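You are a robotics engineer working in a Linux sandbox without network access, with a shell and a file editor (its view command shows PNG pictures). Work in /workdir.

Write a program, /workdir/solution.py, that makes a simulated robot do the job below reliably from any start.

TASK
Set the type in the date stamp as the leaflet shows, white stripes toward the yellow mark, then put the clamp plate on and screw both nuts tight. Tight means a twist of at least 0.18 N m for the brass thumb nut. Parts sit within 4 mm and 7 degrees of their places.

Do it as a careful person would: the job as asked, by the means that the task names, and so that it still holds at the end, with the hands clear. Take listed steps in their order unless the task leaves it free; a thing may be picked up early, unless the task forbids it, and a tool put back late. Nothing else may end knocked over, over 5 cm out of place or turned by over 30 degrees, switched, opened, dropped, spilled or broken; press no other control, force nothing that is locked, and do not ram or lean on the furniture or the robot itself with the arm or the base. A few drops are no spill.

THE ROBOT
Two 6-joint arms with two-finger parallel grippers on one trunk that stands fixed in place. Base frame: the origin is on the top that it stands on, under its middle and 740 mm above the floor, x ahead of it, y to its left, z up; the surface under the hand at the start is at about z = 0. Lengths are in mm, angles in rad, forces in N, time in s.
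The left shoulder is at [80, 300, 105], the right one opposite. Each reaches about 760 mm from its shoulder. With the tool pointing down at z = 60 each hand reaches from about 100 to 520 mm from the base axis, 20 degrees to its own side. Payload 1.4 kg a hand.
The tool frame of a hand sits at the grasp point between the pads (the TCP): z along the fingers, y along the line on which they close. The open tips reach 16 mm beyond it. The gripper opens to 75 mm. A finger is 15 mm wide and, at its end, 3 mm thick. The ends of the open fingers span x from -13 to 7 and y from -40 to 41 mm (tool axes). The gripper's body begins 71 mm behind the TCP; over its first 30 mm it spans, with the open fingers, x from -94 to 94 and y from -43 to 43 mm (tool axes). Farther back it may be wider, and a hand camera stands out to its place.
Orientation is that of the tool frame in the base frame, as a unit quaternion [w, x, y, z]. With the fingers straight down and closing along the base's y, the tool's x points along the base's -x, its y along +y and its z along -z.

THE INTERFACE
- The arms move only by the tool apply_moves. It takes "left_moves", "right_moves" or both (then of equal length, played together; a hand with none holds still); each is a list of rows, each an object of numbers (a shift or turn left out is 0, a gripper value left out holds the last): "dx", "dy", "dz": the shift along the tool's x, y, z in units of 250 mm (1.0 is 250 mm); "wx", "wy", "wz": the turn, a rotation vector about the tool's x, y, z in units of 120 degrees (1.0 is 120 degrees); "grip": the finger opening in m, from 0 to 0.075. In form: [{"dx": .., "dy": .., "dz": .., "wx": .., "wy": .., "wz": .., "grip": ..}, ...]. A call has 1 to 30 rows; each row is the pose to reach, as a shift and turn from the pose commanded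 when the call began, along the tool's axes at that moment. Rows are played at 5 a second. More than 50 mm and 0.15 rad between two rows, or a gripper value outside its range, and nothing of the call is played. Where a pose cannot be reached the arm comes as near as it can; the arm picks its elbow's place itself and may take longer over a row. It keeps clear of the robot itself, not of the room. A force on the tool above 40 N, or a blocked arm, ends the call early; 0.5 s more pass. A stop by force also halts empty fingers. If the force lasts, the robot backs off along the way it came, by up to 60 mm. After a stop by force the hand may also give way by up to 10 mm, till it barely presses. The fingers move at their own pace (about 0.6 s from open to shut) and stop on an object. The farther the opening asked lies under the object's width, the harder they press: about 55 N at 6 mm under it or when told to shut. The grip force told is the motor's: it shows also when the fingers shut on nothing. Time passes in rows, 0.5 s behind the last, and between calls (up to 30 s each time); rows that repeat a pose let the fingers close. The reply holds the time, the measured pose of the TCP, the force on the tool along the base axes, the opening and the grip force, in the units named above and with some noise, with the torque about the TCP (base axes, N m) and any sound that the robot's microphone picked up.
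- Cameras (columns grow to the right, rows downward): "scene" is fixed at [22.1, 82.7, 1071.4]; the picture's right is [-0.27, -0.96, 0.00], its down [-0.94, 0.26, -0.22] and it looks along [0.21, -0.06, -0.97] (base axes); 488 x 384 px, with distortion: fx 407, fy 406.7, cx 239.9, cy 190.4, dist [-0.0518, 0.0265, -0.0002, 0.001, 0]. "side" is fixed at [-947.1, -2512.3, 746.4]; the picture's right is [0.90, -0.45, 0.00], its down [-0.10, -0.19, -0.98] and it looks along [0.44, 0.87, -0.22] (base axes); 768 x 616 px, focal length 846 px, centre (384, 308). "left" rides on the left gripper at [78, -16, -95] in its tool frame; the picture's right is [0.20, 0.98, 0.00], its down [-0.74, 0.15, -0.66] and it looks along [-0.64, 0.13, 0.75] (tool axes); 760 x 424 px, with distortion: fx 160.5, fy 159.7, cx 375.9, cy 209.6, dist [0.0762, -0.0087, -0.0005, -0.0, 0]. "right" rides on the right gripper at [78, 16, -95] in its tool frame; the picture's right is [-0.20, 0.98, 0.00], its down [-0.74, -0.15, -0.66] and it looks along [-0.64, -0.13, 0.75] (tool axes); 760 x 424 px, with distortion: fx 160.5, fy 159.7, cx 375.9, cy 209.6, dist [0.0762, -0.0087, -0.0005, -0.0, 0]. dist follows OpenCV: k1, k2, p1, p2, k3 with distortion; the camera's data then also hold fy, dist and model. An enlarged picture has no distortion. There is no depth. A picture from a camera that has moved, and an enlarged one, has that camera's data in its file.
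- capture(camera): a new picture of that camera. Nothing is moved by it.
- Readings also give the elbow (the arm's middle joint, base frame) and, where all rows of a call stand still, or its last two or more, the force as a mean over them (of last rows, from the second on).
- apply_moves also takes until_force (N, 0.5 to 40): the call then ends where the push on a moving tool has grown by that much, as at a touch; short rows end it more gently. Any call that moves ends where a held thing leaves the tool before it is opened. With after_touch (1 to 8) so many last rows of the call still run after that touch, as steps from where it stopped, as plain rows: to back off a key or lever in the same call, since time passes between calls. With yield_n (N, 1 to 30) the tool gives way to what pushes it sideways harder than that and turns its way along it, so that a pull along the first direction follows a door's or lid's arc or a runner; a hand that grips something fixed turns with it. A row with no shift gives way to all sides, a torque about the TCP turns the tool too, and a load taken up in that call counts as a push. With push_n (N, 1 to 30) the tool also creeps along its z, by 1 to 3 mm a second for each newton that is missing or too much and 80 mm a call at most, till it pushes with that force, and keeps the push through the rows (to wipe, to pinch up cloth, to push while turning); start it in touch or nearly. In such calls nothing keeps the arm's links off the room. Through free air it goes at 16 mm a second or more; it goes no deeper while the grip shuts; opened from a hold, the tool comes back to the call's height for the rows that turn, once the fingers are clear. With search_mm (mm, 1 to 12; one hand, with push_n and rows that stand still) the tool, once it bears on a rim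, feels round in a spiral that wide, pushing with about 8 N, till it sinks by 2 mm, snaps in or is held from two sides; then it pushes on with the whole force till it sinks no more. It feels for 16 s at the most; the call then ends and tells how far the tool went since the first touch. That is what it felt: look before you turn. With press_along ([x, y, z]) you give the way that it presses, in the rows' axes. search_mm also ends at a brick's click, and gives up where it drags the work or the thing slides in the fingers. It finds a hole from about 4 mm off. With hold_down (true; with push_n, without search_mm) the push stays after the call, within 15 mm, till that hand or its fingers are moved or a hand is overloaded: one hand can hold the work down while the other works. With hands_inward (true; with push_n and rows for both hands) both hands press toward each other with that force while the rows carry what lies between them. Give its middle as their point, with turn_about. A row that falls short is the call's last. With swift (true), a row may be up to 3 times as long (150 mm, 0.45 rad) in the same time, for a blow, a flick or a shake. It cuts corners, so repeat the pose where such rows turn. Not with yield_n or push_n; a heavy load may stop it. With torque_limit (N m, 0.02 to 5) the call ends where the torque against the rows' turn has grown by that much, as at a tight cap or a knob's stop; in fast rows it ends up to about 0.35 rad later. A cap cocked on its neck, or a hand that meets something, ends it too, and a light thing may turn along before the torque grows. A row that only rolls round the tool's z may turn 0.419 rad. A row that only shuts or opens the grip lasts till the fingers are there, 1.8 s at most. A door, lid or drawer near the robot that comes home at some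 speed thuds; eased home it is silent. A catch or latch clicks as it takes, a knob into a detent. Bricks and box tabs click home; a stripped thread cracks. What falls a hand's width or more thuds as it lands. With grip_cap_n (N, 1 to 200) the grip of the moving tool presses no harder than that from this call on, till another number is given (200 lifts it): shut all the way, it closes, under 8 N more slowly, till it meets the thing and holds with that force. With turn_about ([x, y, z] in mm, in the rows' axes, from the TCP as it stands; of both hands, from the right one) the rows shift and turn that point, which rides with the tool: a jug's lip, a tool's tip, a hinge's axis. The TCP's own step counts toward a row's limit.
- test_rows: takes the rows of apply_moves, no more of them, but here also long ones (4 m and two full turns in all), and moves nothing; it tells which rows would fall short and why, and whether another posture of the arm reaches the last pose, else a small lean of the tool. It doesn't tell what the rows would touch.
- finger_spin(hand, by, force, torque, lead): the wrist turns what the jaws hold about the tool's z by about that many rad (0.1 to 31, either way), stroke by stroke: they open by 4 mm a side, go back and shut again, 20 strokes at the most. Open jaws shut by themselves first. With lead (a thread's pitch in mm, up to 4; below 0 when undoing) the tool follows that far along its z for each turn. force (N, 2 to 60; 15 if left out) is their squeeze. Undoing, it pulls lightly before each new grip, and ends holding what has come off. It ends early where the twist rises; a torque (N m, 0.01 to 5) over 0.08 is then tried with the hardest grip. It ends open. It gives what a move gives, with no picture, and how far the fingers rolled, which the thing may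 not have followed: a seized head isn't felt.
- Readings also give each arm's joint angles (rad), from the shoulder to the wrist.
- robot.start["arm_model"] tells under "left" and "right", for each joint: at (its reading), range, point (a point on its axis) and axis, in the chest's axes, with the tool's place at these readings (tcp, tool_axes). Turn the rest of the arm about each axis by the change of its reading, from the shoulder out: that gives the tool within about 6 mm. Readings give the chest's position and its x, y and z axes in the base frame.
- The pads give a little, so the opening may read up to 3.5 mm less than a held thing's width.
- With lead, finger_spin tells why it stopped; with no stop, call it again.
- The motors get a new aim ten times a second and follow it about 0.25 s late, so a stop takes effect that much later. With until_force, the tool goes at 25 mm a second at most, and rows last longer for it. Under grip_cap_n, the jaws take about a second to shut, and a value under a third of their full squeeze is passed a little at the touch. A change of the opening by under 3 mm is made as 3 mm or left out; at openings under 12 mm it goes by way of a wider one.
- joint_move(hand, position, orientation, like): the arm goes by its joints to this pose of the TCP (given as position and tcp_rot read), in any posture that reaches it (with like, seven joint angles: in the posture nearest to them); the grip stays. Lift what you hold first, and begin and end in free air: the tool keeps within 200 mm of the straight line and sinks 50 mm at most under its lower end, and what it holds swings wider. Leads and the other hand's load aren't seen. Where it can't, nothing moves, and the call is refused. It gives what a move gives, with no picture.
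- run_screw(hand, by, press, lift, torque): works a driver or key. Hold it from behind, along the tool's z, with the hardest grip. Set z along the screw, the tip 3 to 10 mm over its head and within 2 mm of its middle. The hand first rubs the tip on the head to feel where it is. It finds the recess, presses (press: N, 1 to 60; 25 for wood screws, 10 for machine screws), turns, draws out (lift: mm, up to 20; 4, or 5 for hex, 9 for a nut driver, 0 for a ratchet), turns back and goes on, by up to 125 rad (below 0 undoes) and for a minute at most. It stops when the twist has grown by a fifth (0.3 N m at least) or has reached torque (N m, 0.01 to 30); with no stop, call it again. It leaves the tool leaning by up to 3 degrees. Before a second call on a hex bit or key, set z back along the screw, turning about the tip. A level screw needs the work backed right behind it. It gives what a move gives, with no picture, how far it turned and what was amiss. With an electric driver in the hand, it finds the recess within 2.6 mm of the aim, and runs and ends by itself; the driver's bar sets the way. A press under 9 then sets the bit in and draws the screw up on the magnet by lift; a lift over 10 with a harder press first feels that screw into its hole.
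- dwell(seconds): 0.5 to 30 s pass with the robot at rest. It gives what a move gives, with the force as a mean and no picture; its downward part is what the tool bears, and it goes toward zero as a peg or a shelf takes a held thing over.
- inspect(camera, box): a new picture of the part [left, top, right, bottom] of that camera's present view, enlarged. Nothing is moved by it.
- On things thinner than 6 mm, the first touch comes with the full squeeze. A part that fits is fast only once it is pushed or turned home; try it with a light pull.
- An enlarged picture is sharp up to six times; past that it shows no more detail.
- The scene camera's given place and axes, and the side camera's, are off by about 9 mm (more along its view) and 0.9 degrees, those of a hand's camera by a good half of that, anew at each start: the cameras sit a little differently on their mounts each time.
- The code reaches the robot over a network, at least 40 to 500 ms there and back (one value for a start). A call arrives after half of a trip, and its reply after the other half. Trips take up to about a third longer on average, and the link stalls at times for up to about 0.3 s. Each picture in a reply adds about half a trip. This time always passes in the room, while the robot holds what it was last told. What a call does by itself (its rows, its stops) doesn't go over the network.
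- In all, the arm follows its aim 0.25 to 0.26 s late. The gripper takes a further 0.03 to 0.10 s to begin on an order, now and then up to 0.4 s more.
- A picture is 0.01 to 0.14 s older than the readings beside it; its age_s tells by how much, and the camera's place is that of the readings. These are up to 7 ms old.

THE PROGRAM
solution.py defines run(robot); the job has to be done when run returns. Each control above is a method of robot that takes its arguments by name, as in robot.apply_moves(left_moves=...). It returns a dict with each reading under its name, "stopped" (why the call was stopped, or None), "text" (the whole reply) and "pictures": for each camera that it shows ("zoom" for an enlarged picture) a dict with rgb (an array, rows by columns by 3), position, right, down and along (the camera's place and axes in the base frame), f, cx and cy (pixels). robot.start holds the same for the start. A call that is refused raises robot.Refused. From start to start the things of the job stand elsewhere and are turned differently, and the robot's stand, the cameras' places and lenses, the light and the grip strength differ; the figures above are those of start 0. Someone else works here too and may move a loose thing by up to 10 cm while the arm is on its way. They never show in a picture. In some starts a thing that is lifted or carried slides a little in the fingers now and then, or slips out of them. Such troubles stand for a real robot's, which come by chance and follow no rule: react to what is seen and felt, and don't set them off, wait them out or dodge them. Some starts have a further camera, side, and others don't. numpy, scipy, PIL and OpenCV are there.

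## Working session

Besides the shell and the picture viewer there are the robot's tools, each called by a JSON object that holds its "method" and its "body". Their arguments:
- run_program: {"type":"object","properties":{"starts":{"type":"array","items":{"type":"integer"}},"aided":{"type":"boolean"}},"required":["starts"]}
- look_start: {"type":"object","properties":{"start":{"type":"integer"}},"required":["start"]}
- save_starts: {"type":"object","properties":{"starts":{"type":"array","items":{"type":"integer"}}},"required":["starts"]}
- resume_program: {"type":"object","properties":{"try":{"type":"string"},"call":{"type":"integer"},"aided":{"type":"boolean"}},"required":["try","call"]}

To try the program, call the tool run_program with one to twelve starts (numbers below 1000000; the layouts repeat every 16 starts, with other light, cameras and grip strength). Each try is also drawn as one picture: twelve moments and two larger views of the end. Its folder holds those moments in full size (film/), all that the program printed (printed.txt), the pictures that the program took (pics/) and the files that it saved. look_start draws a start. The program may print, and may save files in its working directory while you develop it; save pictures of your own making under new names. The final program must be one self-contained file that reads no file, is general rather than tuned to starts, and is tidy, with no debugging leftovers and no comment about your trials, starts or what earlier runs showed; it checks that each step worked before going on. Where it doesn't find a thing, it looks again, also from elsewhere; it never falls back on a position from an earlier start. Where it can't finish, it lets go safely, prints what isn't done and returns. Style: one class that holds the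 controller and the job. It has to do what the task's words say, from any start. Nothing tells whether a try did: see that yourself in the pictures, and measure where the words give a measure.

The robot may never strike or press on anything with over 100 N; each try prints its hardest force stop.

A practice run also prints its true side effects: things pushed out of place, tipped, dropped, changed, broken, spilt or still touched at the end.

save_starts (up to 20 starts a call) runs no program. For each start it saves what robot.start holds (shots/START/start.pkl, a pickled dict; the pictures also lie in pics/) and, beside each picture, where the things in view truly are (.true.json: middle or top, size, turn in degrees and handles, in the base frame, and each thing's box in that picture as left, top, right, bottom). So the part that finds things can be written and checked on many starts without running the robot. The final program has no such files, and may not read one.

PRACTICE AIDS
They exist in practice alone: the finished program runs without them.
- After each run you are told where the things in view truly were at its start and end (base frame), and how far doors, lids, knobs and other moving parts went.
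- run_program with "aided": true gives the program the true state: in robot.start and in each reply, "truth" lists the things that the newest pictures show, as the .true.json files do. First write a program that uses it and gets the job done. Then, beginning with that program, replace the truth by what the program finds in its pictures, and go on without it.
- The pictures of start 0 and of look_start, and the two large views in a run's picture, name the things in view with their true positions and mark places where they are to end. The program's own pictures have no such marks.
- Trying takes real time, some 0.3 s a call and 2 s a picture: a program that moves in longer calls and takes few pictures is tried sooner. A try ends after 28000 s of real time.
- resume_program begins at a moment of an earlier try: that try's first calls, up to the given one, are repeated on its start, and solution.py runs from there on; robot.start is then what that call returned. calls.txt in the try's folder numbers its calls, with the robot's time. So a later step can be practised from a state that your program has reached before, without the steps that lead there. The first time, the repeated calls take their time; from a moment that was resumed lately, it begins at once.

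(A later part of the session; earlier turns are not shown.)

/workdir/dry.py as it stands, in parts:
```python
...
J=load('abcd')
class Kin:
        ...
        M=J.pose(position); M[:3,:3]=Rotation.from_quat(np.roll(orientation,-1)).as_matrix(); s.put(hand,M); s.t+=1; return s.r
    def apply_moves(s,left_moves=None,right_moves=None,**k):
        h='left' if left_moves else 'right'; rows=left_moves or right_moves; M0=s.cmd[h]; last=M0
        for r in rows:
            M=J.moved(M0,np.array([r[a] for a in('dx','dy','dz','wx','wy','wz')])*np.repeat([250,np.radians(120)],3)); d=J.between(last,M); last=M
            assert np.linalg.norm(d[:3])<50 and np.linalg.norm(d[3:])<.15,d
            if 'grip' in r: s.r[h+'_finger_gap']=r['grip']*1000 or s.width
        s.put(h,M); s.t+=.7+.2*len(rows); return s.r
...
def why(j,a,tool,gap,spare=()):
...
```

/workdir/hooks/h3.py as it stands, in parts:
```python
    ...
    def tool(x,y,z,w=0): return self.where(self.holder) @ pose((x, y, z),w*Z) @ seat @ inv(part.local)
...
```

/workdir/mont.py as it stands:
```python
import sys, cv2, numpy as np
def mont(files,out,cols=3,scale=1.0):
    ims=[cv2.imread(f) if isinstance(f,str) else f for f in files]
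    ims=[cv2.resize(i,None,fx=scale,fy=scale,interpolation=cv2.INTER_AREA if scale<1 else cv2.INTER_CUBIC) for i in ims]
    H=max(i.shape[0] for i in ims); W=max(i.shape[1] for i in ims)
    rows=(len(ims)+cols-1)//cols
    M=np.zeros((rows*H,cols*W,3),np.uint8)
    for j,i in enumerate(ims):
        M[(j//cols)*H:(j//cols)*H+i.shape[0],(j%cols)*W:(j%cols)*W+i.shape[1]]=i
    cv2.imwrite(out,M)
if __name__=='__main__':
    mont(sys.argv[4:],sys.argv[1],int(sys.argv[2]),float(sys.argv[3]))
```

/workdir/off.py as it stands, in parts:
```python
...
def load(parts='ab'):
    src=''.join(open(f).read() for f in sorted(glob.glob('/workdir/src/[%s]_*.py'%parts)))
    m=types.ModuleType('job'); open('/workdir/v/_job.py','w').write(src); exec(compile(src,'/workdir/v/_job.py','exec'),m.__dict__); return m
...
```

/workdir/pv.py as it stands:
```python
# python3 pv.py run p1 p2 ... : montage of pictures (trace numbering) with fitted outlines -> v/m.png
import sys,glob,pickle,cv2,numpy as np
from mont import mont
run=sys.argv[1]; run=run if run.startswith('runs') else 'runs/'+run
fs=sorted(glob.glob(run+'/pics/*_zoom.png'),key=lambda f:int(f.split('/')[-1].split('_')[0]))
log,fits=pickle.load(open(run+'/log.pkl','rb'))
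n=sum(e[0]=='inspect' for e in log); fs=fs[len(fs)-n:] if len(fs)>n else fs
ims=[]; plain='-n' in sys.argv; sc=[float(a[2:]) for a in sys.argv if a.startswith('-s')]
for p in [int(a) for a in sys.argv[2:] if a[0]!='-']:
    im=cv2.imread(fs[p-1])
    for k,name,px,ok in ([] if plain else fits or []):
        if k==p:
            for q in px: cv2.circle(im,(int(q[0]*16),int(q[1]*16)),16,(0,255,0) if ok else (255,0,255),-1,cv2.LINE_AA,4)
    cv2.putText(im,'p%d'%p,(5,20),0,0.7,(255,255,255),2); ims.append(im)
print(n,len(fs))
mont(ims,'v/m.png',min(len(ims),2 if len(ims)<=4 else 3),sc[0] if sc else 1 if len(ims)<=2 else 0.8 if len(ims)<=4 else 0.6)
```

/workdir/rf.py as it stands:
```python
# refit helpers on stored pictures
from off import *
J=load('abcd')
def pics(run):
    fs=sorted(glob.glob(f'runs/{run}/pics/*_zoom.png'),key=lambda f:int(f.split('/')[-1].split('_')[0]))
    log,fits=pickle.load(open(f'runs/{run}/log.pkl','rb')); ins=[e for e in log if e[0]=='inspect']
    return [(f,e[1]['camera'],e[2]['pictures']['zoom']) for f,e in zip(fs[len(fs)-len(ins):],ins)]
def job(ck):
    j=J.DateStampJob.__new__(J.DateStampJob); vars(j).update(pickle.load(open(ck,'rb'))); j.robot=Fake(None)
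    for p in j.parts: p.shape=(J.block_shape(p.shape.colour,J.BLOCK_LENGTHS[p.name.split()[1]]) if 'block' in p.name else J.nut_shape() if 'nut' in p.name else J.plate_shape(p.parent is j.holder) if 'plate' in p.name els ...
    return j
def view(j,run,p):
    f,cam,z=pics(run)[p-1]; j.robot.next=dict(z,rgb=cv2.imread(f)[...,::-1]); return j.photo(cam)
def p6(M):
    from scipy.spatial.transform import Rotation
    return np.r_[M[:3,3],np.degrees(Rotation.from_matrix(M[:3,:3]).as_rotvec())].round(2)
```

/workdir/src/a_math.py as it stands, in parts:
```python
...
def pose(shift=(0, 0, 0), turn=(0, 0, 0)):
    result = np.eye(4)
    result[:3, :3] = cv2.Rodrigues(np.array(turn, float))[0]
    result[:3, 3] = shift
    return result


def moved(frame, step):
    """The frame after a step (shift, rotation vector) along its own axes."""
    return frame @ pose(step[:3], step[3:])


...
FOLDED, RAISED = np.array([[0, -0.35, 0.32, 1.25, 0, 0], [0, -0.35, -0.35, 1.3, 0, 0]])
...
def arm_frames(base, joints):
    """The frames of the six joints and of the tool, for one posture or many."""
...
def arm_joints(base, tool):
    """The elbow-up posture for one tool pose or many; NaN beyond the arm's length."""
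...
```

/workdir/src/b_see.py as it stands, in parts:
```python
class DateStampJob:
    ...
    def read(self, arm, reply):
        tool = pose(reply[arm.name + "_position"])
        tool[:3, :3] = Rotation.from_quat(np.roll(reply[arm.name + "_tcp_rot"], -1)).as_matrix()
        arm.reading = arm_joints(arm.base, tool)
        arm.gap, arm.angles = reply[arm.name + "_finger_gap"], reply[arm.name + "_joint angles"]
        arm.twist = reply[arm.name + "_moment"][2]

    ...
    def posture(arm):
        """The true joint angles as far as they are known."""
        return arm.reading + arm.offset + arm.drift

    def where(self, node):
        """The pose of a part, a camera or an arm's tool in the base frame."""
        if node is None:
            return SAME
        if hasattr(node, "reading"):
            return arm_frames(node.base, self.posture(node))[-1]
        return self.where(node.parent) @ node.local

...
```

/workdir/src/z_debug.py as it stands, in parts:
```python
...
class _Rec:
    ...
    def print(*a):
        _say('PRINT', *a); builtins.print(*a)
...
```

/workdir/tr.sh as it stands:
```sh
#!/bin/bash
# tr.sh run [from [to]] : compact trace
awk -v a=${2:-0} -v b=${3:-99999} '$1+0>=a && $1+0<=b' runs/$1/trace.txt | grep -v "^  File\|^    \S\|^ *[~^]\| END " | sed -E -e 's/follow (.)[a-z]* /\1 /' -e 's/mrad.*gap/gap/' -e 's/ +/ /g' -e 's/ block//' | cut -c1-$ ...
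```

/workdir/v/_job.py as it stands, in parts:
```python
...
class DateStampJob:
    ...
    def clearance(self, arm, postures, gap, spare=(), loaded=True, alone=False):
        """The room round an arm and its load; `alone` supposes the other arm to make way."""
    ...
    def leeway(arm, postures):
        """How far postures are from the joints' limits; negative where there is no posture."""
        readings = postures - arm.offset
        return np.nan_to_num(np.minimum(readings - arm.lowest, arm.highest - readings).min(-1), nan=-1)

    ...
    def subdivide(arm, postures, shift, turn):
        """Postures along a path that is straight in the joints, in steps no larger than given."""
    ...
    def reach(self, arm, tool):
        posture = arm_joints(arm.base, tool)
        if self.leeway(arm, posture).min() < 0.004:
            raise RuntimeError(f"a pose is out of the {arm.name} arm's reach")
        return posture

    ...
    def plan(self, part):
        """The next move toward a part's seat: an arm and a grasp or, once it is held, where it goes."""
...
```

```bash
cd /workdir && W=140 ./tr.sh 027_start51 166 185 | head -40; W=140 ./tr.sh 027_start51 383 450 | grep -v "fit \|discover" | head -90
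```

```text
 166 p79 158.6 REPLY apply_moves ['stopped in row 3 (right hand): the held thing left the tool; the commanded pose is now the measured one']
 166 p79 158.6 PRINT Trouble: the right arm stopped short (stopped in row 3 (right hand): the held thing left the tool; the commanded pose i
 166 p79 158.6 > recover left
 166 p79 158.6 > recover right
 167 p79 159.8 REPLY apply_moves ['stopped in row 1 (right hand): the held thing left the tool; the commanded pose is now the measured one']
 167 p79 159.8 PRINT Trouble: the right arm stopped short (stopped in row 1 (right hand): the held thing left the tool; the commanded pose i
 167 p79 159.8 > recover left
 167 p79 159.8 > recover right
 168 p79 161.0 r [558.9 -73.3 86.8] err [ 0.3 0.1 -3.2] gap 0.0 F [3.7, 1.8, -1.7] M -0.07
 169 p79 161.8 > search
 169 p79 161.8 > discover scene
 171 p81 161.8 identify red [566. -63. 12.] None None None
 175 p85 161.8 > park left 0
 175 p85 161.8 > park right 0
 176 p85 165.5 r [ 266.1 -237.7 182.6] err [ 1.9 -0.9 3. ] gap 0.0 F [2.0, 1.4, 1.0] M 0.05
 176 p85 165.5 > discover scene
 178 p87 165.5 fit red word scene sup 0.91 share 1.00 surp 0.6 [ 0. 0.2 -0.6 0.1 0.3 -1.7]
 178 p87 165.5 fit red word scene sup 0.76 share 1.00 surp 0.7 [-0.5 -0. 0.6 -0.2 0.2 1.7]
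 178 p87 165.5 identify red [566. -63. 12.] red word [ 566. -61.7 -0. 0.1 -0. -129.3] 2.0
 178 p87 165.5 plan red word ('right', array([ 7.8, 0. , 28.3, -176.1, 0. , 37.4]), 14)
 178 p87 165.5 > pick red word
 179 p87 168.9 r [552. -78.3 68.5] err [1.9 2.7 1.9] gap 29.9 F [1.6, 0.1, 0.4] M -0.04
 180 p88 168.9 fit red word right sup 0.88 share 1.00 surp 0.2 [ 0.8 -0.2 -0.7 -0. 0. -1.4]
 180 p88 168.9 fit red word right sup 0.67 share 0.97 surp 2.3 [-3.2 1.2 1.1 -0.1 -0.3 1.3]
 180 p88 168.9 identify red [565. -62. 12.] red word [ 565.8 -61.9 -0. 0.2 -0. -129.2] 4.0
 180 p88 168.9 look right red word True [ 565.8 -61.9 -0. 0.2 -0. -129.2] facing 4.0
 181 p88 170.4 r [558. -71.6 35.5] err [-0.4 -0.8 -0.9] gap 29.9 F [4.6, 0.4, 2.4] M -0.04
 182 p88 171.4 r [562.3 -69.2 30.7] err [ 1.5 -1.2 2.4] gap 29.9 F [2.7, -0.4, -0.1] M -0.02
 183 p88 172.4 grip right 0 13.0
 184 p88 173.3 r [560. -68. 34.4] err [-0.2 0.7 -1.7] gap 13.0 F [-13.5, -4.4, -3.4] M 0.0
 185 p88 174.5 r [548.5 -80.5 60.2] err [-2.4 -0.5 -6.7] gap 13.0 F [1.2, 2.0, -2.2] M -0.09
 383 p147 409.3 look left clamp plate True [ 349.3 -110. 0.5 -0.1 0. -3.6] facing 0
 384 p147 410.5 l [ 332.7 -109.4 39.9] err [-2.3 -0.4 -1.6] gap 65.8 F [3.0, -7.1, 1.8] M 0.04
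 387 p147 413.1 settle left [ 0.6 -0.2 -1.6] [-0.2 0.1 0.2] lag [ -9. -7. 23. -22. 12. 13.]
 388 p147 414.1 l [ 338.8 -109. 28.8] err [-2. 0.4 3.3] gap 65.8 F [-0.7, -2.9, 3.3] M 0.04
 389 p147 415.3 l [ 342.8 -108.6 17.7] err [-1.1 1. 0.7] gap 65.8 F [-5.8, 10.8, -0.7] M 0.01
 390 p147 416.8 grip left 0 57.2
 391 p147 417.8 l [ 342.7 -108.7 20.2] err [-0.5 0.8 -4.7] gap 57.2 F [0.6, -0.9, -0.7] M -0.06
 392 p147 419.6 REPLY apply_moves ['stopped in row 3 (left hand): the held thing left the tool; the commanded pose is now the measured one']
 392 p147 419.6 PRINT Trouble: the left arm stopped short (stopped in row 3 (left hand): the held thing left the tool; the commanded pose is
 392 p147 419.6 > recover left
 393 p147 421.0 l [ 328.5 -108.6 92.1] err [-1.2 0.2 2.1] gap 0.0 F [-4.0, 8.5, -3.6] M -0.02
 394 p147 421.8 > recover right
 394 p147 421.8 > search
 396 p149 421.8 plan clamp plate ('right', array([ -5.5, -0. , 16.5, 0. , 160. , 0. ]), 58)
 396 p149 421.8 > pick clamp plate
 396 p149 421.8 > park left
 397 p149 425.6 l [274.7 298.3 179.9] err [ 0.9 -1.7 0.3] gap 0.0 F [1.7, -1.2, 3.5] M 0.06
 398 p149 428.4 r [ 332.9 -101.6 55.9] err [ 5.8 3. -0.1] gap 66.0 F [1.1, -0.8, 2.5] M 0.08
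 399 p150 428.4 look right clamp plate True [ 346.8 -105.8 0.1 -0.2 0.1 -3.3] facing 0
 400 p150 429.4 r [ 333.3 -101.1 57.3] err [6.3 3.4 1.3] gap 66.0 F [2.6, 1.9, 0.8] M -0.04
 401 p151 429.4 look right clamp plate True [ 346.8 -105.8 0.1 -0.2 0.1 -3.3] facing 0
 402 p151 430.4 r [ 333.4 -101.2 57.2] err [6.4 3.3 1.1] gap 66.0 F [2.1, 1.8, 0.9] M -0.02
 403 p152 430.4 look right clamp plate True [ 346.8 -105.8 0.1 -0.2 0.1 -3.3] facing 0
 404 p152 431.8 r [ 336.9 -103.2 42. ] err [4.4 1.6 1. ] gap 66.0 F [1.8, 1.6, 2.2] M 0.01
 408 p152 435.1 settle right [ 1.5 -0.6 0.1] [ 0. 0. -0.2] lag [ -4. 9. -17. 8. 5. 9.]
 409 p152 436.1 r [ 341.1 -105.9 24.7] err [ 2.9 -0.6 -0.3] gap 66.0 F [0.2, 2.7, 2.6] M -0.05
 410 p152 437.1 r [ 343.3 -105.3 17.7] err [2. 0.2 1.1] gap 66.0 F [-1.6, -1.0, 4.6] M -0.02
 411 p152 438.6 grip right 0 57.2
 412 p152 439.5 r [ 340.3 -106.8 19.4] err [-0.3 -1.4 -5.1] gap 57.2 F [4.8, 4.4, -1.6] M -0.04
 413 p152 440.7 r [ 329.7 -104.7 52.7] err [ 1.4 -0.1 -3.7] gap 57.2 F [2.0, -0.7, -4.3] M 0.12
 414 p153 440.7 hold [ -1.2 0. 17.6 -0.1 160.7 0.5]
 414 p153 440.7 > recover left
 414 p153 440.7 > recover right
 415 p153 442.4 r [ 330.2 -105.4 87.3] err [ 0.2 -0.8 -2.7] gap 57.2 F [-2.0, -2.2, -5.7] M 0.01
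 415 p153 442.4 plan clamp plate {'seated': np.True_, 'place': array([ 0., 0., 30., 0., 0., 0.])}
 415 p153 442.4 > fit_plate right
 416 p153 446.2 r [249.3 122.3 87.8] err [ 5. -0.3 -3.7] gap 57.2 F [-3.9, -7.1, -4.9] M -0.08
 417 p154 446.2 holder right False [293.8 133.2 0.2 -0.3 -0.3 100.7]
 418 p155 446.2 holder right False [293.8 133.2 0.2 -0.3 -0.3 100.7]
 418 p155 446.2 PRINT Trouble: the holder isn't where it was.
 418 p155 446.2 > recover left
 418 p155 446.2 > recover right
 418 p155 446.2 > search
 419 p156 446.2 holder scene True [294.5 133. 0.3 -0.3 -0.3 101. ]
 420 p157 446.2 plan clamp plate {'seated': np.True_, 'place': array([ 0., 0., 30., 0., 0., 0.])}
 420 p157 446.2 > fit_plate right
 421 p157 447.7 r [248.5 121.7 87. ] err [ 3.4 -0.5 -4.5] gap 57.2 F [-1.3, -3.4, -4.0] M 0.03
 422 p158 447.7 holder right False [294.5 133. 0.3 -0.3 -0.3 101. ]
 423 p159 447.7 holder right False [294.5 133. 0.3 -0.3 -0.3 101. ]
 423 p159 447.7 PRINT Trouble: the holder isn't where it was.
 423 p159 447.7 > recover left
 423 p159 447.7 > recover right
 423 p159 447.7 > search
 424 p160 447.7 holder scene True [294.6 133. 0.3 -0.3 -0.3 101. ]
 425 p161 447.7 plan clamp plate {'seated': np.False_, 'place': array([150., 70., 0., 0., 0., 60.])}
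 425 p161 447.7 > set_down right
 426 p161 450.7 r [143.9 56.6 54.2] err [ 0.6 -1.3 -3.3] gap 57.2 F [0.4, 1.5, 1.7] M 0.05
 427 p162 450.7 hold [ -1.1 -0. 17.6 -0.1 160.6 0.6]
 428 p162 452.1 r [151.4 65.3 22.7] err [ 2.8 -2.3 -2.7] gap 57.2 F [-1.1, 0.3, -0.1] M -0.07
 429 p162 453.1 r [150.2 67.9 20.6] err [ 0.8 -1.1 3.7] gap 57.2 F [-0.4, -6.7, 2.7] M -0.06
 430 p162 454.5 grip right 70.2 70.2
 431 p162 455.8 r [144.6 60.1 60.8] err [1.9 3.3 3.5] gap 70.2 F [0.6, 3.2, -1.9] M 0.02
 431 p162 455.8 > recover left
 431 p162 455.8 > recover right
 432 p162 457.0 r [145.3 63. 92. ] err [0.6 2.9 2. ] gap 70.2 F [0.0, -1.0, -2.6] M 0.03
 432 p162 457.0 plan clamp plate ('left', array([ -0. , 0. , 17.5, -180. , 0. , 0. ]), 58)
 432 p162 457.0 > pick clamp plate
 432 p162 457.0 > park right
 433 p162 459.6 r [ 265. -234.3 181.3] err [0.7 2.5 1.7] gap 70.2 F [1.0, 1.5, 2.6] M -0.06
 434 p162 463.6 l [148.8 70.9 59.7] err [-1.2 0.9 0.2] gap 73.6 F [1.8, 2.3, 0.5] M 0.11
 435 p163 463.6 look left clamp plate True [150. 67.3 0. 0. -0.1 60. ] facing 0
 436 p163 464.7 l [149.3 68.5 59.6] err [-0.6 1.2 0.1] gap 73.6 F [0.2, 5.2, -1.3] M 0.01
 437 p164 464.7 look left clamp plate True [150. 67.3 0. 0.1 -0.1 60. ] facing 0
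 438 p164 466.1 l [149.6 65.8 26.3] err [-0.4 -1.4 -0.3] gap 73.6 F [0.9, -0.6, 2.3] M -0.01
 439 p164 467.1 l [149.1 67.3 16.6] err [-0.9 0.1 -0.9] gap 73.6 F [0.7, -0.1, 1.8] M 0.0
 440 p164 468.6 grip left 0 57.5
 441 p164 469.6 l [148.2 68.4 23.3] err [-1.7 1.1 -2.2] gap 57.5 F [-0.1, 1.0, -4.4] M -0.09
 442 p164 470.8 l [148.8 66.7 57.8] err [-1.1 -0.6 -1.7] gap 57.5 F [1.3, -0.3, -4.1] M 0.05
 443 p165 470.8 hold [ 0.1 -0.3 16.4 -179.9 0.3 -0. ]
 443 p165 470.8 > recover left
 444 p165 472.2 l [148.4 65.8 88.7] err [-0.8 -0.5 -1.3] gap 57.5 F [0.8, 1.8, -4.5] M -0.02
 444 p165 472.2 > recover right
 444 p165 472.2 plan clamp plate {'seated': np.True_, 'place': array([ 0., 0., 30., 0., 0., 0.])}
 444 p165 472.2 > fit_plate left
 445 p165 474.3 l [332.3 141.1 89.2] err [-1. -0.1 -1.8] gap 57.5 F [-3.5, 2.4, -3.3] M -0.02
 446 p166 474.3 holder left True [294.2 133.5 0.3 -0.3 -0.3 101.1]
 447 p167 474.3 hold [ 0.2 -0.3 16.5 -179.9 0.3 -0. ]
 448 p167 476.3 l [301.8 133.9 77. ] err [-0.1 -1.3 -2.8] gap 57.5 F [4.1, -2.5, -1.2] M 0.01
 449 p168 476.3 look left holder True [294.2 133.5 0.3 -0.3 -0.3 101. ] facing 3.0
 450 p168 477.7 l [292.9 133.4 75.5] err [-1.1 -0.2 -0.3] gap 57.5 F [1.4, 0.8, -3.1] M -0.07
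```

```bash
cd /workdir && python3 pv.py 027_start51 79 147 154 153 -s0.8
```

```text
211 211
```

View /workdir/v/m.png

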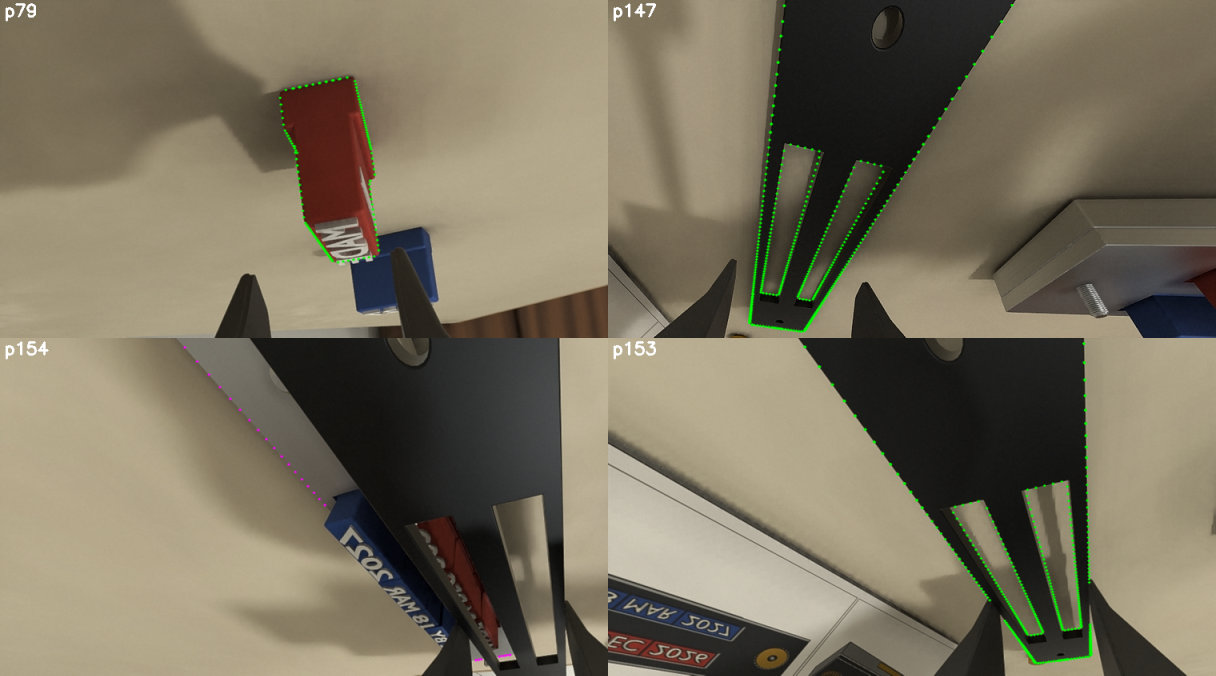

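```bash
cd /workdir && W=135 ./tr.sh 027_start55 | awk '/INSTALL red month/{f=1} /INSTALL red year/{f=0} f' | grep -v " fit " | sed -n '12,62p'
```

```text
 159 p107 134.9 l [492.4 137. 36.4] err [-0.7 0.7 -1.3] gap 13.0 F [-6.5, 2.4, -1.6] M 0.01
 160 p107 136.1 l [485.5 139.7 65.7] err [-0.4 1.3 -5.1] gap 13.0 F [1.7, -1.3, -3.7] M -0.01
 161 p108 136.1 hold [ 7.6 0.3 31.8 178.7 0.2 -19.6]
 161 p108 136.1 plan red month {'seated': np.True_, 'place': array([-14.5, 15. , 20. , 0. , 0. , 0. ])}
 161 p108 136.1 > insert_block left
 162 p108 138.5 l [393.8 -43.5 93.9] err [ 0.3 0.3 -0. ] gap 13.0 F [-0.6, 0.3, 0.0] M -0.09
 163 p109 138.5 holder left True [ 386. -28.5 0.3 0.1 0.4 -177.4]
 164 p110 138.5 hold [ 7.6 0.3 31.8 178.6 0.2 -19.7]
 165 p110 139.8 l [399.6 -43.1 77.7] err [-0.9 0.4 -0.4] gap 13.0 F [1.9, -2.3, 1.8] M 0.04
 165 p110 139.8 miss red month [-6.13 -0.27 25.64 0.34 0. -0.24]
 166 p110 141.3 l [394.3 -42.4 62.3] err [ 0.8 1.4 -2.8] gap 13.0 F [9.9, -9.1, 3.8] M 0.02
 167 p111 141.3 holder left True [ 386. -28.8 0.3 0.1 0.4 -177.5]
 171 p111 145.0 settle left [-0.3 0.1 -1.5] [ 0. -0. -0.] lag [-2. -4. -4. -1. -4. 6.]
 172 p111 146.3 l [395. -43.8 60.6] err [1.4 0.3 4.1] gap 13.0 F [5.0, -6.1, 3.5] M -0.02
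 172 p111 146.3 miss red month [-1.57 -0.15 8.63 0.33 0.31 0.31]
 173 p111 150.5 l [393.2 -44.1 59.3] err [-0.4 0. 2.8] gap 13.0 F [-9.4, 9.9, -2.8] M -0.04
 173 p111 150.5 miss red month [ 0.26 0.06 7.34 0.17 0.2 -0.13]
 174 p111 153.9 l [394.9 -43. 59.9] err [1.3 1.1 3.4] gap 13.0 F [-3.2, 3.2, -1.2] M 0.06
 174 p111 153.9 miss red month [-1.59 -0.99 7.96 0.2 0.42 0.21]
 176 p111 159.6 l [393.6 -44.2 60.1] err [ 0. -0.1 3.6] gap 13.0 F [-4.8, 5.7, -2.1] M -0.05
 176 p111 159.6 miss red month [-0.13 0.3 8.12 0.41 0.2 -0.04]
 176 p111 159.6 PRINT Trouble: the red month doesn't go into its slot.
 176 p111 159.6 > recover left
 177 p111 160.8 l [393.1 -44.5 92.3] err [-0.5 -0.3 2.3] gap 13.0 F [-9.6, 10.5, -4.2] M 0.0
 177 p111 160.8 > recover right
 177 p111 160.8 plan red month {'seated': np.True_, 'place': array([-14.5, 15. , 20. , 0. , 0. , 0. ])}
 177 p111 160.8 > insert_block left
 178 p111 161.8 l [392.9 -45.5 96.6] err [-0.7 -1.2 2.5] gap 13.0 F [-5.1, 5.5, -1.3] M -0.04
 179 p112 161.8 holder left True [ 386. -28.8 0.3 0. 0.4 -177.4]
 180 p113 161.8 hold [ 7.6 0.4 31.8 178.5 0.3 -19.8]
 181 p113 163.4 l [399.8 -43.6 77.7] err [-0.8 0.4 -0.4] gap 13.0 F [0.6, -2.0, 0.5] M 0.04
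 181 p113 163.4 miss red month [-6.27 -0.38 25.62 0.09 0.02 0.14]
 182 p113 164.8 l [394.8 -42.9 62.4] err [ 1.3 1.3 -2.6] gap 13.0 F [8.8, -8.2, 3.3] M -0.05
 183 p114 164.8 holder left True [ 386. -28.9 0.3 0. 0.5 -177.4]
 187 p114 168.1 settle left [-0. -1.5 -0.8] [ 0.3 -0.2 0.1] lag [-0. -5. 9. -2. -5. -6.]
 188 p114 169.4 l [393.3 -43.2 56.6] err [-0.2 1. 0.1] gap 13.0 F [7.4, -8.8, 2.1] M 0.01
 188 p114 169.4 miss red month [ 0.1 -1.06 4.59 -0.08 0.19 -0.16]
 189 p114 170.5 l [392.6 -42.6 50.5] err [-0.9 1.6 -0.5] gap 13.0 F [-4.8, 4.5, 0.1] M -0.03
 189 p114 170.5 miss red month [ 0.94 -1.61 -1.56 0.2 -0.15 0.27]
 190 p114 171.5 grip left 23.1 23.0
 191 p114 172.9 l [393.4 -42.8 93.6] err [ 0.7 -0.3 3. ] gap 23.0 F [-1.7, 2.4, -0.7] M -0.08
 192 p115 172.9 holder left True [ 386. -28.9 0.3 0. 0.5 -177.4]
 193 p116 172.9 look left red month True [-13.4 14.7 19.3 0.9 0.5 0.1] facing 2.0
 193 p116 172.9 > recover left
 193 p116 172.9 > recover right
 193 p116 172.9 miss red month [ 1.1 -0.31 -0.65 0.94 0.52 0.06]
```

```bash
cd /workdir && W=135 ./tr.sh 027_start55 | awk '/INSTALL red word/{f=1} /INSTALL blue day/{f=0} f' | grep -v " fit \|recover" | head -50;  W=135 ./tr.sh 027_start55 | awk '/INSTALL blue month/{f=1} f' | grep -v " fit \|recover" | head -40
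```

```text
 232 p126 223.6 INSTALL red word call 232 offsets [array([ 0.1, 0.7, -1.3, 0.8, 0.5, 4.4]), array([ 0.4, -0.1, 0.3, -0.7, -1.7, 6.9])]
 232 p126 223.6 plan red word None
 232 p126 223.6 > drag red word
 233 p126 228.8 r [ 642.6 -162.2 70.1] err [-0.5 0.7 -3.8] gap 0.0 F [2.0, 0.3, -0.2] M 0.06
 234 p127 228.8 identify red [ 656. -171. 12.] None None None
 234 p127 228.8 look right red word True [ 655.4 -164.2 -0.3 -0.2 -0.1 151. ] facing 3.0
 235 p127 230.4 r [ 642.7 -162.9 50.5] err [-0.1 0.4 2.7] gap 0.0 F [0.0, 1.1, 2.3] M 0.01
 236 p127 231.2 settle right [-0.2 -0.7 0.1] [ 0.2 -0.2 -0.2] lag [ 6. -10. -12. 8. -4. -3.]
 237 p127 232.6 r [ 645.6 -162.9 46.2] err [2.8 0.4 7.4] gap 0.0 F [1.2, 0.7, 1.9] M 0.01
 238 p127 235.2 r [ 596.5 -163.1 35.3] err [-1.3 0.1 -3.6] gap 0.0 F [3.8, 0.9, -0.2] M 0.07
 239 p127 236.5 r [ 595.6 -162.9 78.5] err [-0.8 0.2 -1.7] gap 0.0 F [0.3, 0.4, -2.4] M 0.03
 239 p127 236.5 > search
 239 p127 236.5 > discover scene
 241 p129 236.5 identify red [ 654. -165. 12.] red word [ 653. -164. -0. -0. 0. 150.9] 0
 241 p129 236.5 > visit
 242 p129 237.9 l [311.1 358.7 188. ] err [-0.6 -1.7 -0.4] gap 23.0 F [-1.4, -0.6, -2.2] M 0.03
 242 p129 237.9 > visit
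 243 p129 242.6 l [535.4 61.9 101.5] err [-1.5 -1.4 1.5] gap 23.0 F [-0.9, 1.2, -0.3] M 0.0
 244 p130 242.6 identify red [ 655. -175. 12.] None None None
 244 p130 242.6 look left red word True [ 653.1 -164.5 -0.1 0.1 -0. 150.8] facing 2.0
 244 p130 242.6 plan red word None
 244 p130 242.6 > drag red word
 245 p130 246.8 r [ 640.8 -163.5 78.8] err [0.2 0. 4.7] gap 0.0 F [-10.6, -3.1, -1.8] M -0.04
 246 p131 246.8 identify red [ 652. -161. 12.] red word [ 653.2 -164.3 -0.1 0.1 0. 150.8] 2.0
 246 p131 246.8 look right red word True [ 653.2 -164.3 -0.1 0.1 0. 150.8] facing 2.0
 247 p131 248.8 r [ 639.6 -164.7 50.7] err [-1.1 -1.3 2.5] gap 0.0 F [-2.2, -1.2, 1.4] M -0.02
 251 p131 251.9 settle right [ 2.4 -0.1 -0.9] [ 0. 0.6 -0.3] lag [ 3. -22. -11. -27. -9. -2.]
 252 p131 253.3 r [ 648.2 -162. 49.3] err [ 7.5 1.4 10.1] gap 0.0 F [-0.8, -1.0, 2.5] M 0.02
 253 p131 257.5 r [ 567.5 -193.7 35.9] err [ 0.7 0.3 -3.3] gap 0.0 F [0.5, 0.5, -1.3] M 0.02
 254 p131 258.9 r [ 567.9 -194.2 78.3] err [ 0.4 -0.5 -2.6] gap 0.0 F [-0.1, 0.0, -2.6] M 0.0
 254 p131 258.9 > search
 254 p131 258.9 > discover scene
 259 p136 258.9 > park left 0
 260 p136 264.2 l [272.6 301.3 181.7] err [-1.2 1.3 2.2] gap 23.0 F [3.4, -1.2, 3.6] M -0.01
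 260 p136 264.2 > park right 0
 261 p136 267.2 r [ 311. -300.3 388.5] err [-0.6 -0.3 3.8] gap 0.0 F [-1.3, 1.4, -3.7] M -0.04
 261 p136 267.2 > discover scene
 263 p138 267.2 identify red [ 605. -202. 12.] red word [ 603.6 -200.2 -0. 0.1 -0.1 -174.7] 2.0
 263 p138 267.2 plan red word ('right', array([ 9.1, 0. , 25.6, -168. , 0. , 64.5]), 14)
 263 p138 267.2 > pick red word
 264 p138 270.9 r [ 565.4 -202.1 56.2] err [-1.2 1.4 -0.6] gap 30.0 F [1.3, 0.0, 2.2] M 0.1
 265 p139 270.9 identify red [ 603. -202. 12.] red word [ 603.8 -200.2 -0.1 -0. -0.2 -174.8] 4.0
 265 p139 270.9 look right red word True [ 603.8 -200.2 -0.1 -0. -0.2 -174.8] facing 4.0
 266 p139 272.3 r [ 587.1 -201.6 33.3] err [-1.7 -0.1 1.1] gap 30.0 F [-7.5, -0.7, -0.7] M -0.07
 267 p139 273.5 r [ 594.1 -201.5 23.9] err [-0.6 -0.6 -1.5] gap 30.0 F [-6.9, -0.9, 0.9] M -0.03
 268 p139 274.5 grip right 0 16.6
 269 p139 275.5 grip right 30 29.6
 269 p139 275.5 PRINT Trouble: the red word wasn't gripped as planned.
 270 p139 276.4 grip right 35.6 35.8
 271 p139 278.2 r [ 596.6 -200.9 86.2] err [ 0.3 -0.1 -3.8] gap 35.8 F [-2.0, 0.6, -3.2] M 0.02
 348 p158 361.8 INSTALL blue month call 348 offsets [array([ 0.1, 0.5, -1. , 0.5, 0.5, 4.5]), array([ 0.4, -0.1, 0.4, -0.8, -1.6, 6.9])
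 348 p158 361.8 plan blue month ('right', array([ -1.3, 0. , 32.3, -0. , -156. , 0. ]), 14)
 348 p158 361.8 > pick blue month
 348 p158 361.8 > park left
 349 p158 365.0 l [276.2 300.1 181.4] err [2.4 0.1 1.8] gap 23.0 F [3.2, -0.2, 3.9] M 0.09
 349 p158 365.0 > park left
 349 p158 365.0 PRINT Trouble: no way is free for the right arm.
 349 p158 365.0 plan blue month ('right', array([ -1.3, 0. , 32.3, -0. , -156. , 0. ]), 14)
 349 p158 365.0 > pick blue month
 349 p158 365.0 > park left
 349 p158 365.0 PRINT Trouble: no way is free for the right arm.
 349 p158 365.0 plan blue month ('right', array([ -1.3, 0. , 32.3, -0. , -156. , 0. ]), 14)
 349 p158 365.0 > pick blue month
 349 p158 365.0 > park left
 349 p158 365.0 PRINT Trouble: no way is free for the right arm.
 349 p158 365.0 plan blue month ('right', array([ -1.3, 0. , 32.3, -0. , -156. , 0. ]), 14)
 349 p158 365.0 > pick blue month
 349 p158 365.0 > park left
 349 p158 365.0 PRINT Trouble: no way is free for the right arm.
 349 p158 365.0 plan blue month ('right', array([ -1.3, 0. , 32.3, -0. , -156. , 0. ]), 14)
 349 p158 365.0 > pick blue month
 349 p158 365.0 > park left
 349 p158 365.0 PRINT Trouble: no way is free for the right arm.
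 349 p158 365.0 plan blue month ('right', array([ -1.3, 0. , 32.3, -0. , -156. , 0. ]), 14)
 349 p158 365.0 > pick blue month
 349 p158 365.0 > park left
 349 p158 365.0 PRINT Trouble: no way is free for the right arm.
 349 p158 365.0 plan blue month ('right', array([ -1.3, 0. , 32.3, -0. , -156. , 0. ]), 14)
 349 p158 365.0 > pick blue month
 349 p158 365.0 > park left
 349 p158 365.0 PRINT Trouble: no way is free for the right arm.
 349 p158 365.0 plan blue month ('right', array([ -1.3, 0. , 32.3, -0. , -156. , 0. ]), 14)
 349 p158 365.0 > pick blue month
 349 p158 365.0 > park left
 349 p158 365.0 PRINT Trouble: no way is free for the right arm.
 349 p158 365.0 plan blue month ('right', array([ -1.3, 0. , 32.3, -0. , -156. , 0. ]), 14)
 349 p158 365.0 > pick blue month
 351 p158 403.1 REPLY apply_moves ["right hand out of reach, approached as far as the arm can: row 13 (row 13: the arm would meet the r
 351 p158 403.1 PRINT Trouble: the right arm stopped short (None).
 351 p158 403.1 PRINT Giving up: the blue month isn't in its place.
```

```bash
cd /workdir && grep "out of reach" runs/027_start55/trace.txt | cut -c1-420; cat > t13.py <<'E'
from rf import *
import dry
j=job('runs/027_start55/ck_348.pkl'); arm=j.arms[1]; p=j.blocks[5]
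j.arms[0].reading=J.FOLDED.copy()
g=j.plan(p); print(p.name,p6(j.where(p)),p6(g.tool))
goal=j.reach(arm,j.where(p)@g.tool@J.pose(-42*J.Z)); st=j.posture(arm)
print(st,goal,j.clearance(arm,np.array([st,goal]),30),j.leeway(arm,np.array([st,goal])),p6(j.where(arm)))
path=j.subdivide(arm,np.array([st,goal]),30,.2)
for q,c in zip(path,j.clearance(arm,path,30)): T=J.arm_frames(arm.base,q)[-1]; print(q,c.round(1),T[:3,3].round(),dry.why(j,arm,T,30))
E
python3 t13.py
```

```text
 351 p158  403.1   REPLY apply_moves ["right hand out of reach, approached as far as the arm can: row 13 (row 13: the arm would meet the robot's body; short by 7.0 mm and 0.105 rad)", 'the right forearm leant on something, up to 6 N']
blue month block [ -13.07 -109.03   -0.17   -0.07   -0.03 -122.98] [  -1.31    0.     32.34   -0.   -156.      0.  ]
[ 0.   -0.36 -0.36  1.3  -0.02 -0.  ] [ 2.58 -0.37  0.9   1.05 -0.42 -1.55] [45.26 12.7 ] [0.22 0.39] [ 308.11 -303.17  391.89    0.47  122.92   -1.42]
[ 0.   -0.36 -0.36  1.3  -0.02 -0.  ] 45.3 [ 308. -303.  392.] ('leeway 0.22', [])
[ 0.12 -0.36 -0.31  1.29 -0.04 -0.07] 36.4 [ 311. -280.  375.] ('leeway 0.23', [])
[ 0.24 -0.36 -0.25  1.28 -0.06 -0.14] 27.5 [ 311. -256.  359.] ('leeway 0.25', [])
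[ 0.36 -0.36 -0.19  1.27 -0.08 -0.21] 19.3 [ 308. -232.  343.] ('leeway 0.26', [])
[ 0.47 -0.36 -0.13  1.25 -0.1  -0.28] 12.1 [ 302. -208.  327.] ('leeway 0.27', [])
[ 0.59 -0.36 -0.08  1.24 -0.11 -0.35] 5.8 [ 293. -186.  311.] ('leeway 0.28', [])
[ 0.7  -0.36 -0.02  1.23 -0.13 -0.42] 0.4 [ 282. -164.  296.] ('leeway 0.29', ['wall 0.4 (sphere 51)'])
[ 0.82 -0.36  0.04  1.22 -0.15 -0.49] -5.2 [ 268. -144.  280.] ('leeway 0.30', ['wall -5.2 (sphere 52)'])
[ 0.93 -0.36  0.09  1.21 -0.17 -0.56] -10.3 [ 252. -126.  265.] ('leeway 0.31', ['wall -10.3 (sphere 52)'])
[ 1.05 -0.37  0.15  1.2  -0.18 -0.63] -14.6 [ 234. -109.  249.] ('leeway 0.33', ['wall -14.6 (sphere 52)'])
[ 1.17 -0.37  0.21  1.19 -0.2  -0.7 ] -18.1 [214. -95. 234.] ('leeway 0.34', ['wall -18.1 (sphere 52)'])
[ 1.29 -0.37  0.27  1.17 -0.22 -0.77] -20.8 [192. -83. 219.] ('leeway 0.35', ['wall -20.8 (sphere 52)'])
[ 1.41 -0.37  0.33  1.16 -0.24 -0.85] -22.4 [169. -74. 204.] ('leeway 0.36', ['wall -22.4 (sphere 52)'])
[ 1.53 -0.37  0.38  1.15 -0.26 -0.92] -23.0 [146. -68. 189.] ('leeway 0.37', ['wall -23.0 (sphere 52)'])
[ 1.65 -0.37  0.44  1.14 -0.28 -0.99] -22.6 [122. -65. 174.] ('leeway 0.38', ['wall -22.6 (sphere 52)'])
[ 1.77 -0.37  0.5   1.13 -0.29 -1.06] -21.2 [ 99. -65. 160.] ('leeway 0.40', ['pole -3.3 (sphere 34)', 'wall -21.2 (sphere 52)'])
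[ 1.89 -0.37  0.56  1.12 -0.31 -1.13] -18.8 [ 77. -67. 146.] ('leeway 0.41', ['pole -3.4 (sphere 34)', 'wall -18.8 (sphere 52)'])
[ 2.   -0.37  0.62  1.1  -0.33 -1.2 ] -15.5 [ 57. -72. 133.] ('leeway 0.42', ['wall -15.5 (sphere 52)'])
[ 2.12 -0.37  0.68  1.09 -0.35 -1.27] -11.4 [ 37. -79. 120.] ('leeway 0.43', ['wall -11.4 (sphere 52)'])
[ 2.24 -0.37  0.73  1.08 -0.36 -1.34] -6.4 [ 19. -87. 107.] ('leeway 0.44', ['wall -6.4 (sphere 52)'])
[ 2.35 -0.37  0.79  1.07 -0.38 -1.41] -0.6 [  4. -98.  94.] ('leeway 0.45', ['wall -0.6 (sphere 52)'])
[ 2.47 -0.37  0.85  1.06 -0.4  -1.48] 5.7 [ -10. -110.   82.] ('leeway 0.46', [])
[ 2.58 -0.37  0.9   1.05 -0.42 -1.55] 12.7 [ -22. -122.   71.] ('leeway 0.39', [])
```

```bash
cd /workdir && cat > t14.py <<'E'
from rf import *
import dry
j=job('runs/027_start55/ck_348.pkl'); arm=j.arms[1]; j.arms[0].reading=J.FOLDED.copy()
log,_=pickle.load(open('runs/027_start55/log.pkl','rb'))
cmd=arm.command
for name,kw,r in log[349:352]:
    if 'right_moves' in kw:
        T0=J.arm_frames(arm.base,cmd)[-1]
        for k,row in enumerate(kw['right_moves']):
            T=J.moved(T0,np.array([row[a] for a in('dx','dy','dz','wx','wy','wz')])*np.repeat([250,np.radians(120)],3)); cmd=J.arm_joints(arm.base,T)
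            if k%2==0: print(k+1,cmd,T[:3,3].round(),j.clearance(arm,cmd+arm.offset,30).round(1),dry.why(j,arm,J.arm_frames(arm.base,cmd+arm.offset)[-1],30))
        print(r['text'][:300].replace('\n',' | '), r['right_joint angles'], r['right_elbow'],r['t'])
        j.read(arm,r); print(arm.reading)
E
python3 t14.py | cut -c1-220; ls runs/027_start55/film
```

```text
1 [-0.01 -0.42 -0.43  1.35  0.   -0.13] [ 281. -307.  415.] 45.0 ('leeway 0.19', [])
3 [-0.01 -0.51 -0.5   1.39  0.   -0.13] [ 238. -307.  445.] 44.2 ('leeway 0.14', [])
5 [ 0.03 -0.48 -0.48  1.39  0.01 -0.16] [ 248. -299.  433.] 40.4 ('leeway 0.14', [])
7 [ 0.13 -0.45 -0.41  1.4   0.03 -0.25] [ 265. -278.  406.] 30.5 ('leeway 0.14', [])
9 [ 0.26 -0.41 -0.33  1.4   0.05 -0.36] [ 275. -252.  376.] 20.5 ('leeway 0.14', [])
11 [ 0.38 -0.38 -0.25  1.4   0.06 -0.47] [ 278. -224.  347.] 14.1 ('leeway 0.13', [])
13 [ 0.5  -0.35 -0.17  1.4   0.08 -0.58] [ 274. -196.  317.] 11.1 ('leeway 0.13', [])
15 [ 0.62 -0.32 -0.1   1.41  0.09 -0.69] [ 264. -170.  288.] 11.2 ('leeway 0.13', [])
17 [ 0.74 -0.28 -0.02  1.41  0.1  -0.8 ] [ 249. -146.  259.] 11.6 ('leeway 0.13', [])
19 [ 0.86 -0.25  0.05  1.41  0.12 -0.91] [ 229. -126.  230.] 13.7 ('leeway 0.12', [])
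21 [ 0.98 -0.22  0.13  1.41  0.13 -1.01] [ 206. -111.  203.] 17.3 ('leeway 0.12', [])
t: 399.9 | left_position: [273.4, 295.8, 178.2] | left_tcp_rot: [0.176, -0.037, 0.984, -0.012] | left_contact_force: [1.6, -0.1, 1.3] | left_moment: [0.0, 0.03, 0.04] | left_finger_gap: 23.0 | left_gripper_force: 0.1 | l
[ 1.04 -0.21  0.16  1.41  0.13 -1.05]
1 [ 1.1  -0.19  0.2   1.42  0.15 -1.12] [ 179. -101.  176.] 22.4 ('leeway 0.12', [])
3 [ 1.21 -0.16  0.28  1.42  0.16 -1.23] [151. -97. 151.] 28.8 ('leeway 0.12', [])
5 [ 1.33 -0.13  0.35  1.42  0.17 -1.34] [122. -99. 126.] 36.0 ('leeway 0.11', [])
7 [ 1.45 -0.09  0.43  1.42  0.19 -1.44] [  94. -108.  104.] 16.5 ('leeway 0.11', [])
9 [ 1.51 -0.08  0.47  1.43  0.2  -1.5 ] [  81. -115.   93.] 7.3 ('leeway 0.11', [])
11 [ 1.69 -0.15  0.54  1.36  0.09 -1.53] [  67. -112.   90.] 9.8 ('leeway 0.18', [])
13 [ 1.86 -0.2   0.61  1.3  -0.01 -1.56] [  50. -112.   84.] 15.7 ('leeway 0.23', [])
15 [ 2.04 -0.25  0.68  1.24 -0.1  -1.59] [  33. -112.   80.] 11.0 ('leeway 0.29', [])
17 [ 2.22 -0.3   0.75  1.18 -0.2  -1.62] [  13. -113.   77.] 6.3 ('leeway 0.35', [])
19 [ 2.4  -0.35  0.82  1.12 -0.29 -1.65] [  -7. -116.   75.] 5.7 ('leeway 0.41', [])
21 [ 2.58 -0.4   0.89  1.06 -0.39 -1.68] [ -29. -122.   74.] 7.7 ('leeway 0.38', [])
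t: 403.1 | left_position: [273.4, 295.8, 178.1] | left_tcp_rot: [0.176, -0.037, 0.984, -0.012] | left_contact_force: [1.2, 0.1, 2.1] | left_moment: [0.07, 0.05, 0.02] | left_finger_gap: 23.0 | left_gripper_force: 0.1 | l
[ 1.76 -0.17  0.56  1.33  0.04 -1.55]
00_0s.png
01_23s.png
02_42s.png
03_65s.png
04_93s.png
05_120s.png
06_142s.png
07_176s.png
08_218s.png
09_272s.png
10_322s.png
11_412s.png
```

View /workdir/runs/027_start55/film.png

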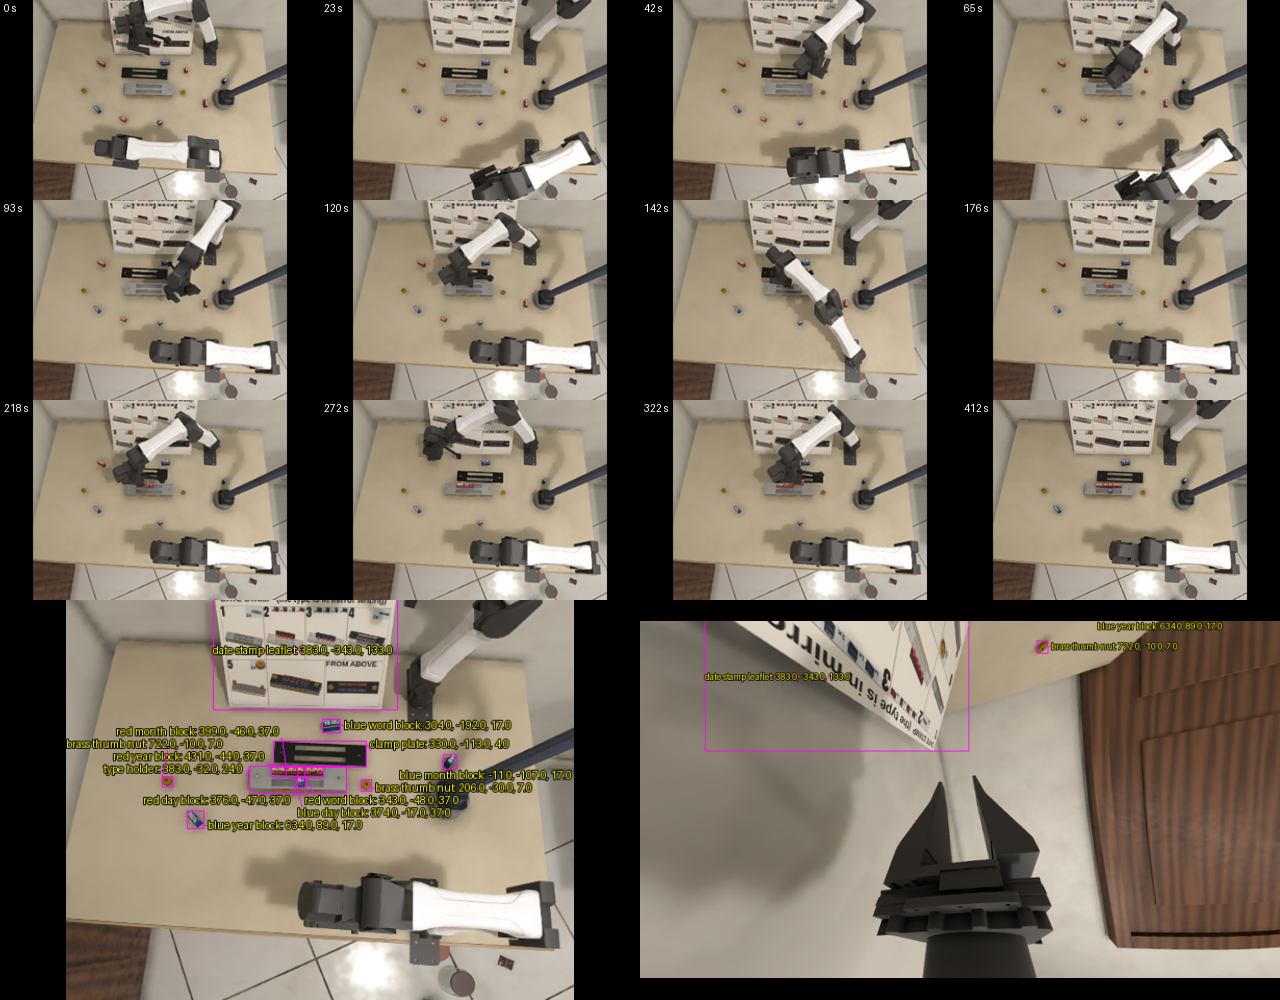

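```bash
cd /workdir && grep -h "leant\|robot's body\|meet" runs/*/trace.txt | sed -E 's/ +/ /g' | cut -c1-200 | sort | uniq | head -20; grep -l "leant" runs/*/trace.txt runs/*/printed.txt; python3 - <<'E'
import pickle
log,_=pickle.load(open('runs/027_start55/log.pkl','rb'))
for n,kw,r in log[349:354]: print(n,r['right_joint angles'],r['right_elbow'],r['right_position'],r['right_contact_force'])
s=pickle.load(open('shots/7/start.pkl','rb')); print({k:v for k,v in s['arm_model'].items() if k not in('left','right')}); print(s['text'][-900:])
E
```

```text
 134 p89 110.5 REPLY apply_moves ["left hand out of reach, approached as far as the arm can: row 2 (row 2: the arm would meet the robot's body; short by 9.0 mm and 0.0 rad)"]
 351 p158 403.1 REPLY apply_moves ["right hand out of reach, approached as far as the arm can: row 13 (row 13: the arm would meet the robot's body; short by 7.0 mm and 0.105 rad)", 'the right forearm 
 352 p158 403.9 REPLY joint_move ['the right forearm leant on something, up to 5 N']
runs/027_start55/trace.txt
apply_moves [1.04, -0.211, 0.0, 1.731, 1.41, 1.442, -1.054] [41.8, -330.1, 363.1] [193.8, -104.9, 192.5] [1.3, -0.7, 1.8]
apply_moves [1.765, -0.166, 0.0, 2.135, 1.326, 1.527, -1.55] [65.0, -323.0, 365.1] [60.0, -109.4, 86.8] [2.9, 3.6, 1.1]
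joint_move [1.763, -0.166, 0.0, 2.135, 1.328, 1.525, -1.55] [64.2, -323.1, 365.2] [60.1, -109.5, 86.7] [1.2, 0.1, 0.1]
apply_moves [0.464, -0.379, 0.0, 1.524, 1.295, 1.504, -0.648] [-10.1, -334.9, 349.9] [290.3, -202.2, 299.1] [-0.9, 0.9, -4.5]
apply_moves [-0.007, -0.337, 0.0, 1.215, 1.318, 1.546, -0.122] [-7.1, -300.0, 354.0] [312.2, -302.9, 381.2] [1.0, -3.1, 4.4]
{}
t: 0.0
left_position: [396.9, 295.6, 112.3]
left_tcp_rot: [-0.009, -0.003, 1.0, -0.004]
left_contact_force: [-0.7, 0.1, -0.2]
left_moment: [-0.05, 0.01, 0.0]
left_finger_gap: 75.0
left_gripper_force: 0.1
left_joint angles: [0.007, 0.442, 0.0, 1.337, 1.381, 1.564, 0.012]
left_elbow: [192.9, 299.1, 344.1]
right_position: [386.9, -220.5, 119.6]
right_tcp_rot: [-0.017, -0.003, 1.0, 0.002]
right_contact_force: [1.0, 0.6, -0.8]
right_moment: [0.03, 0.04, -0.01]
right_finger_gap: 75.0
right_gripper_force: 0.1
right_joint angles: [0.208, 0.454, 0.0, 1.295, 1.428, 1.56, 0.201]
right_elbow: [192.9, -271.9, 342.1]
chest position: [0.3, -0.0, 104.8]
chest axes: [[1.0, 0.0, 0.0], [0.0, 1.0, 0.0], [0.0, 0.0, 1.0]]
```

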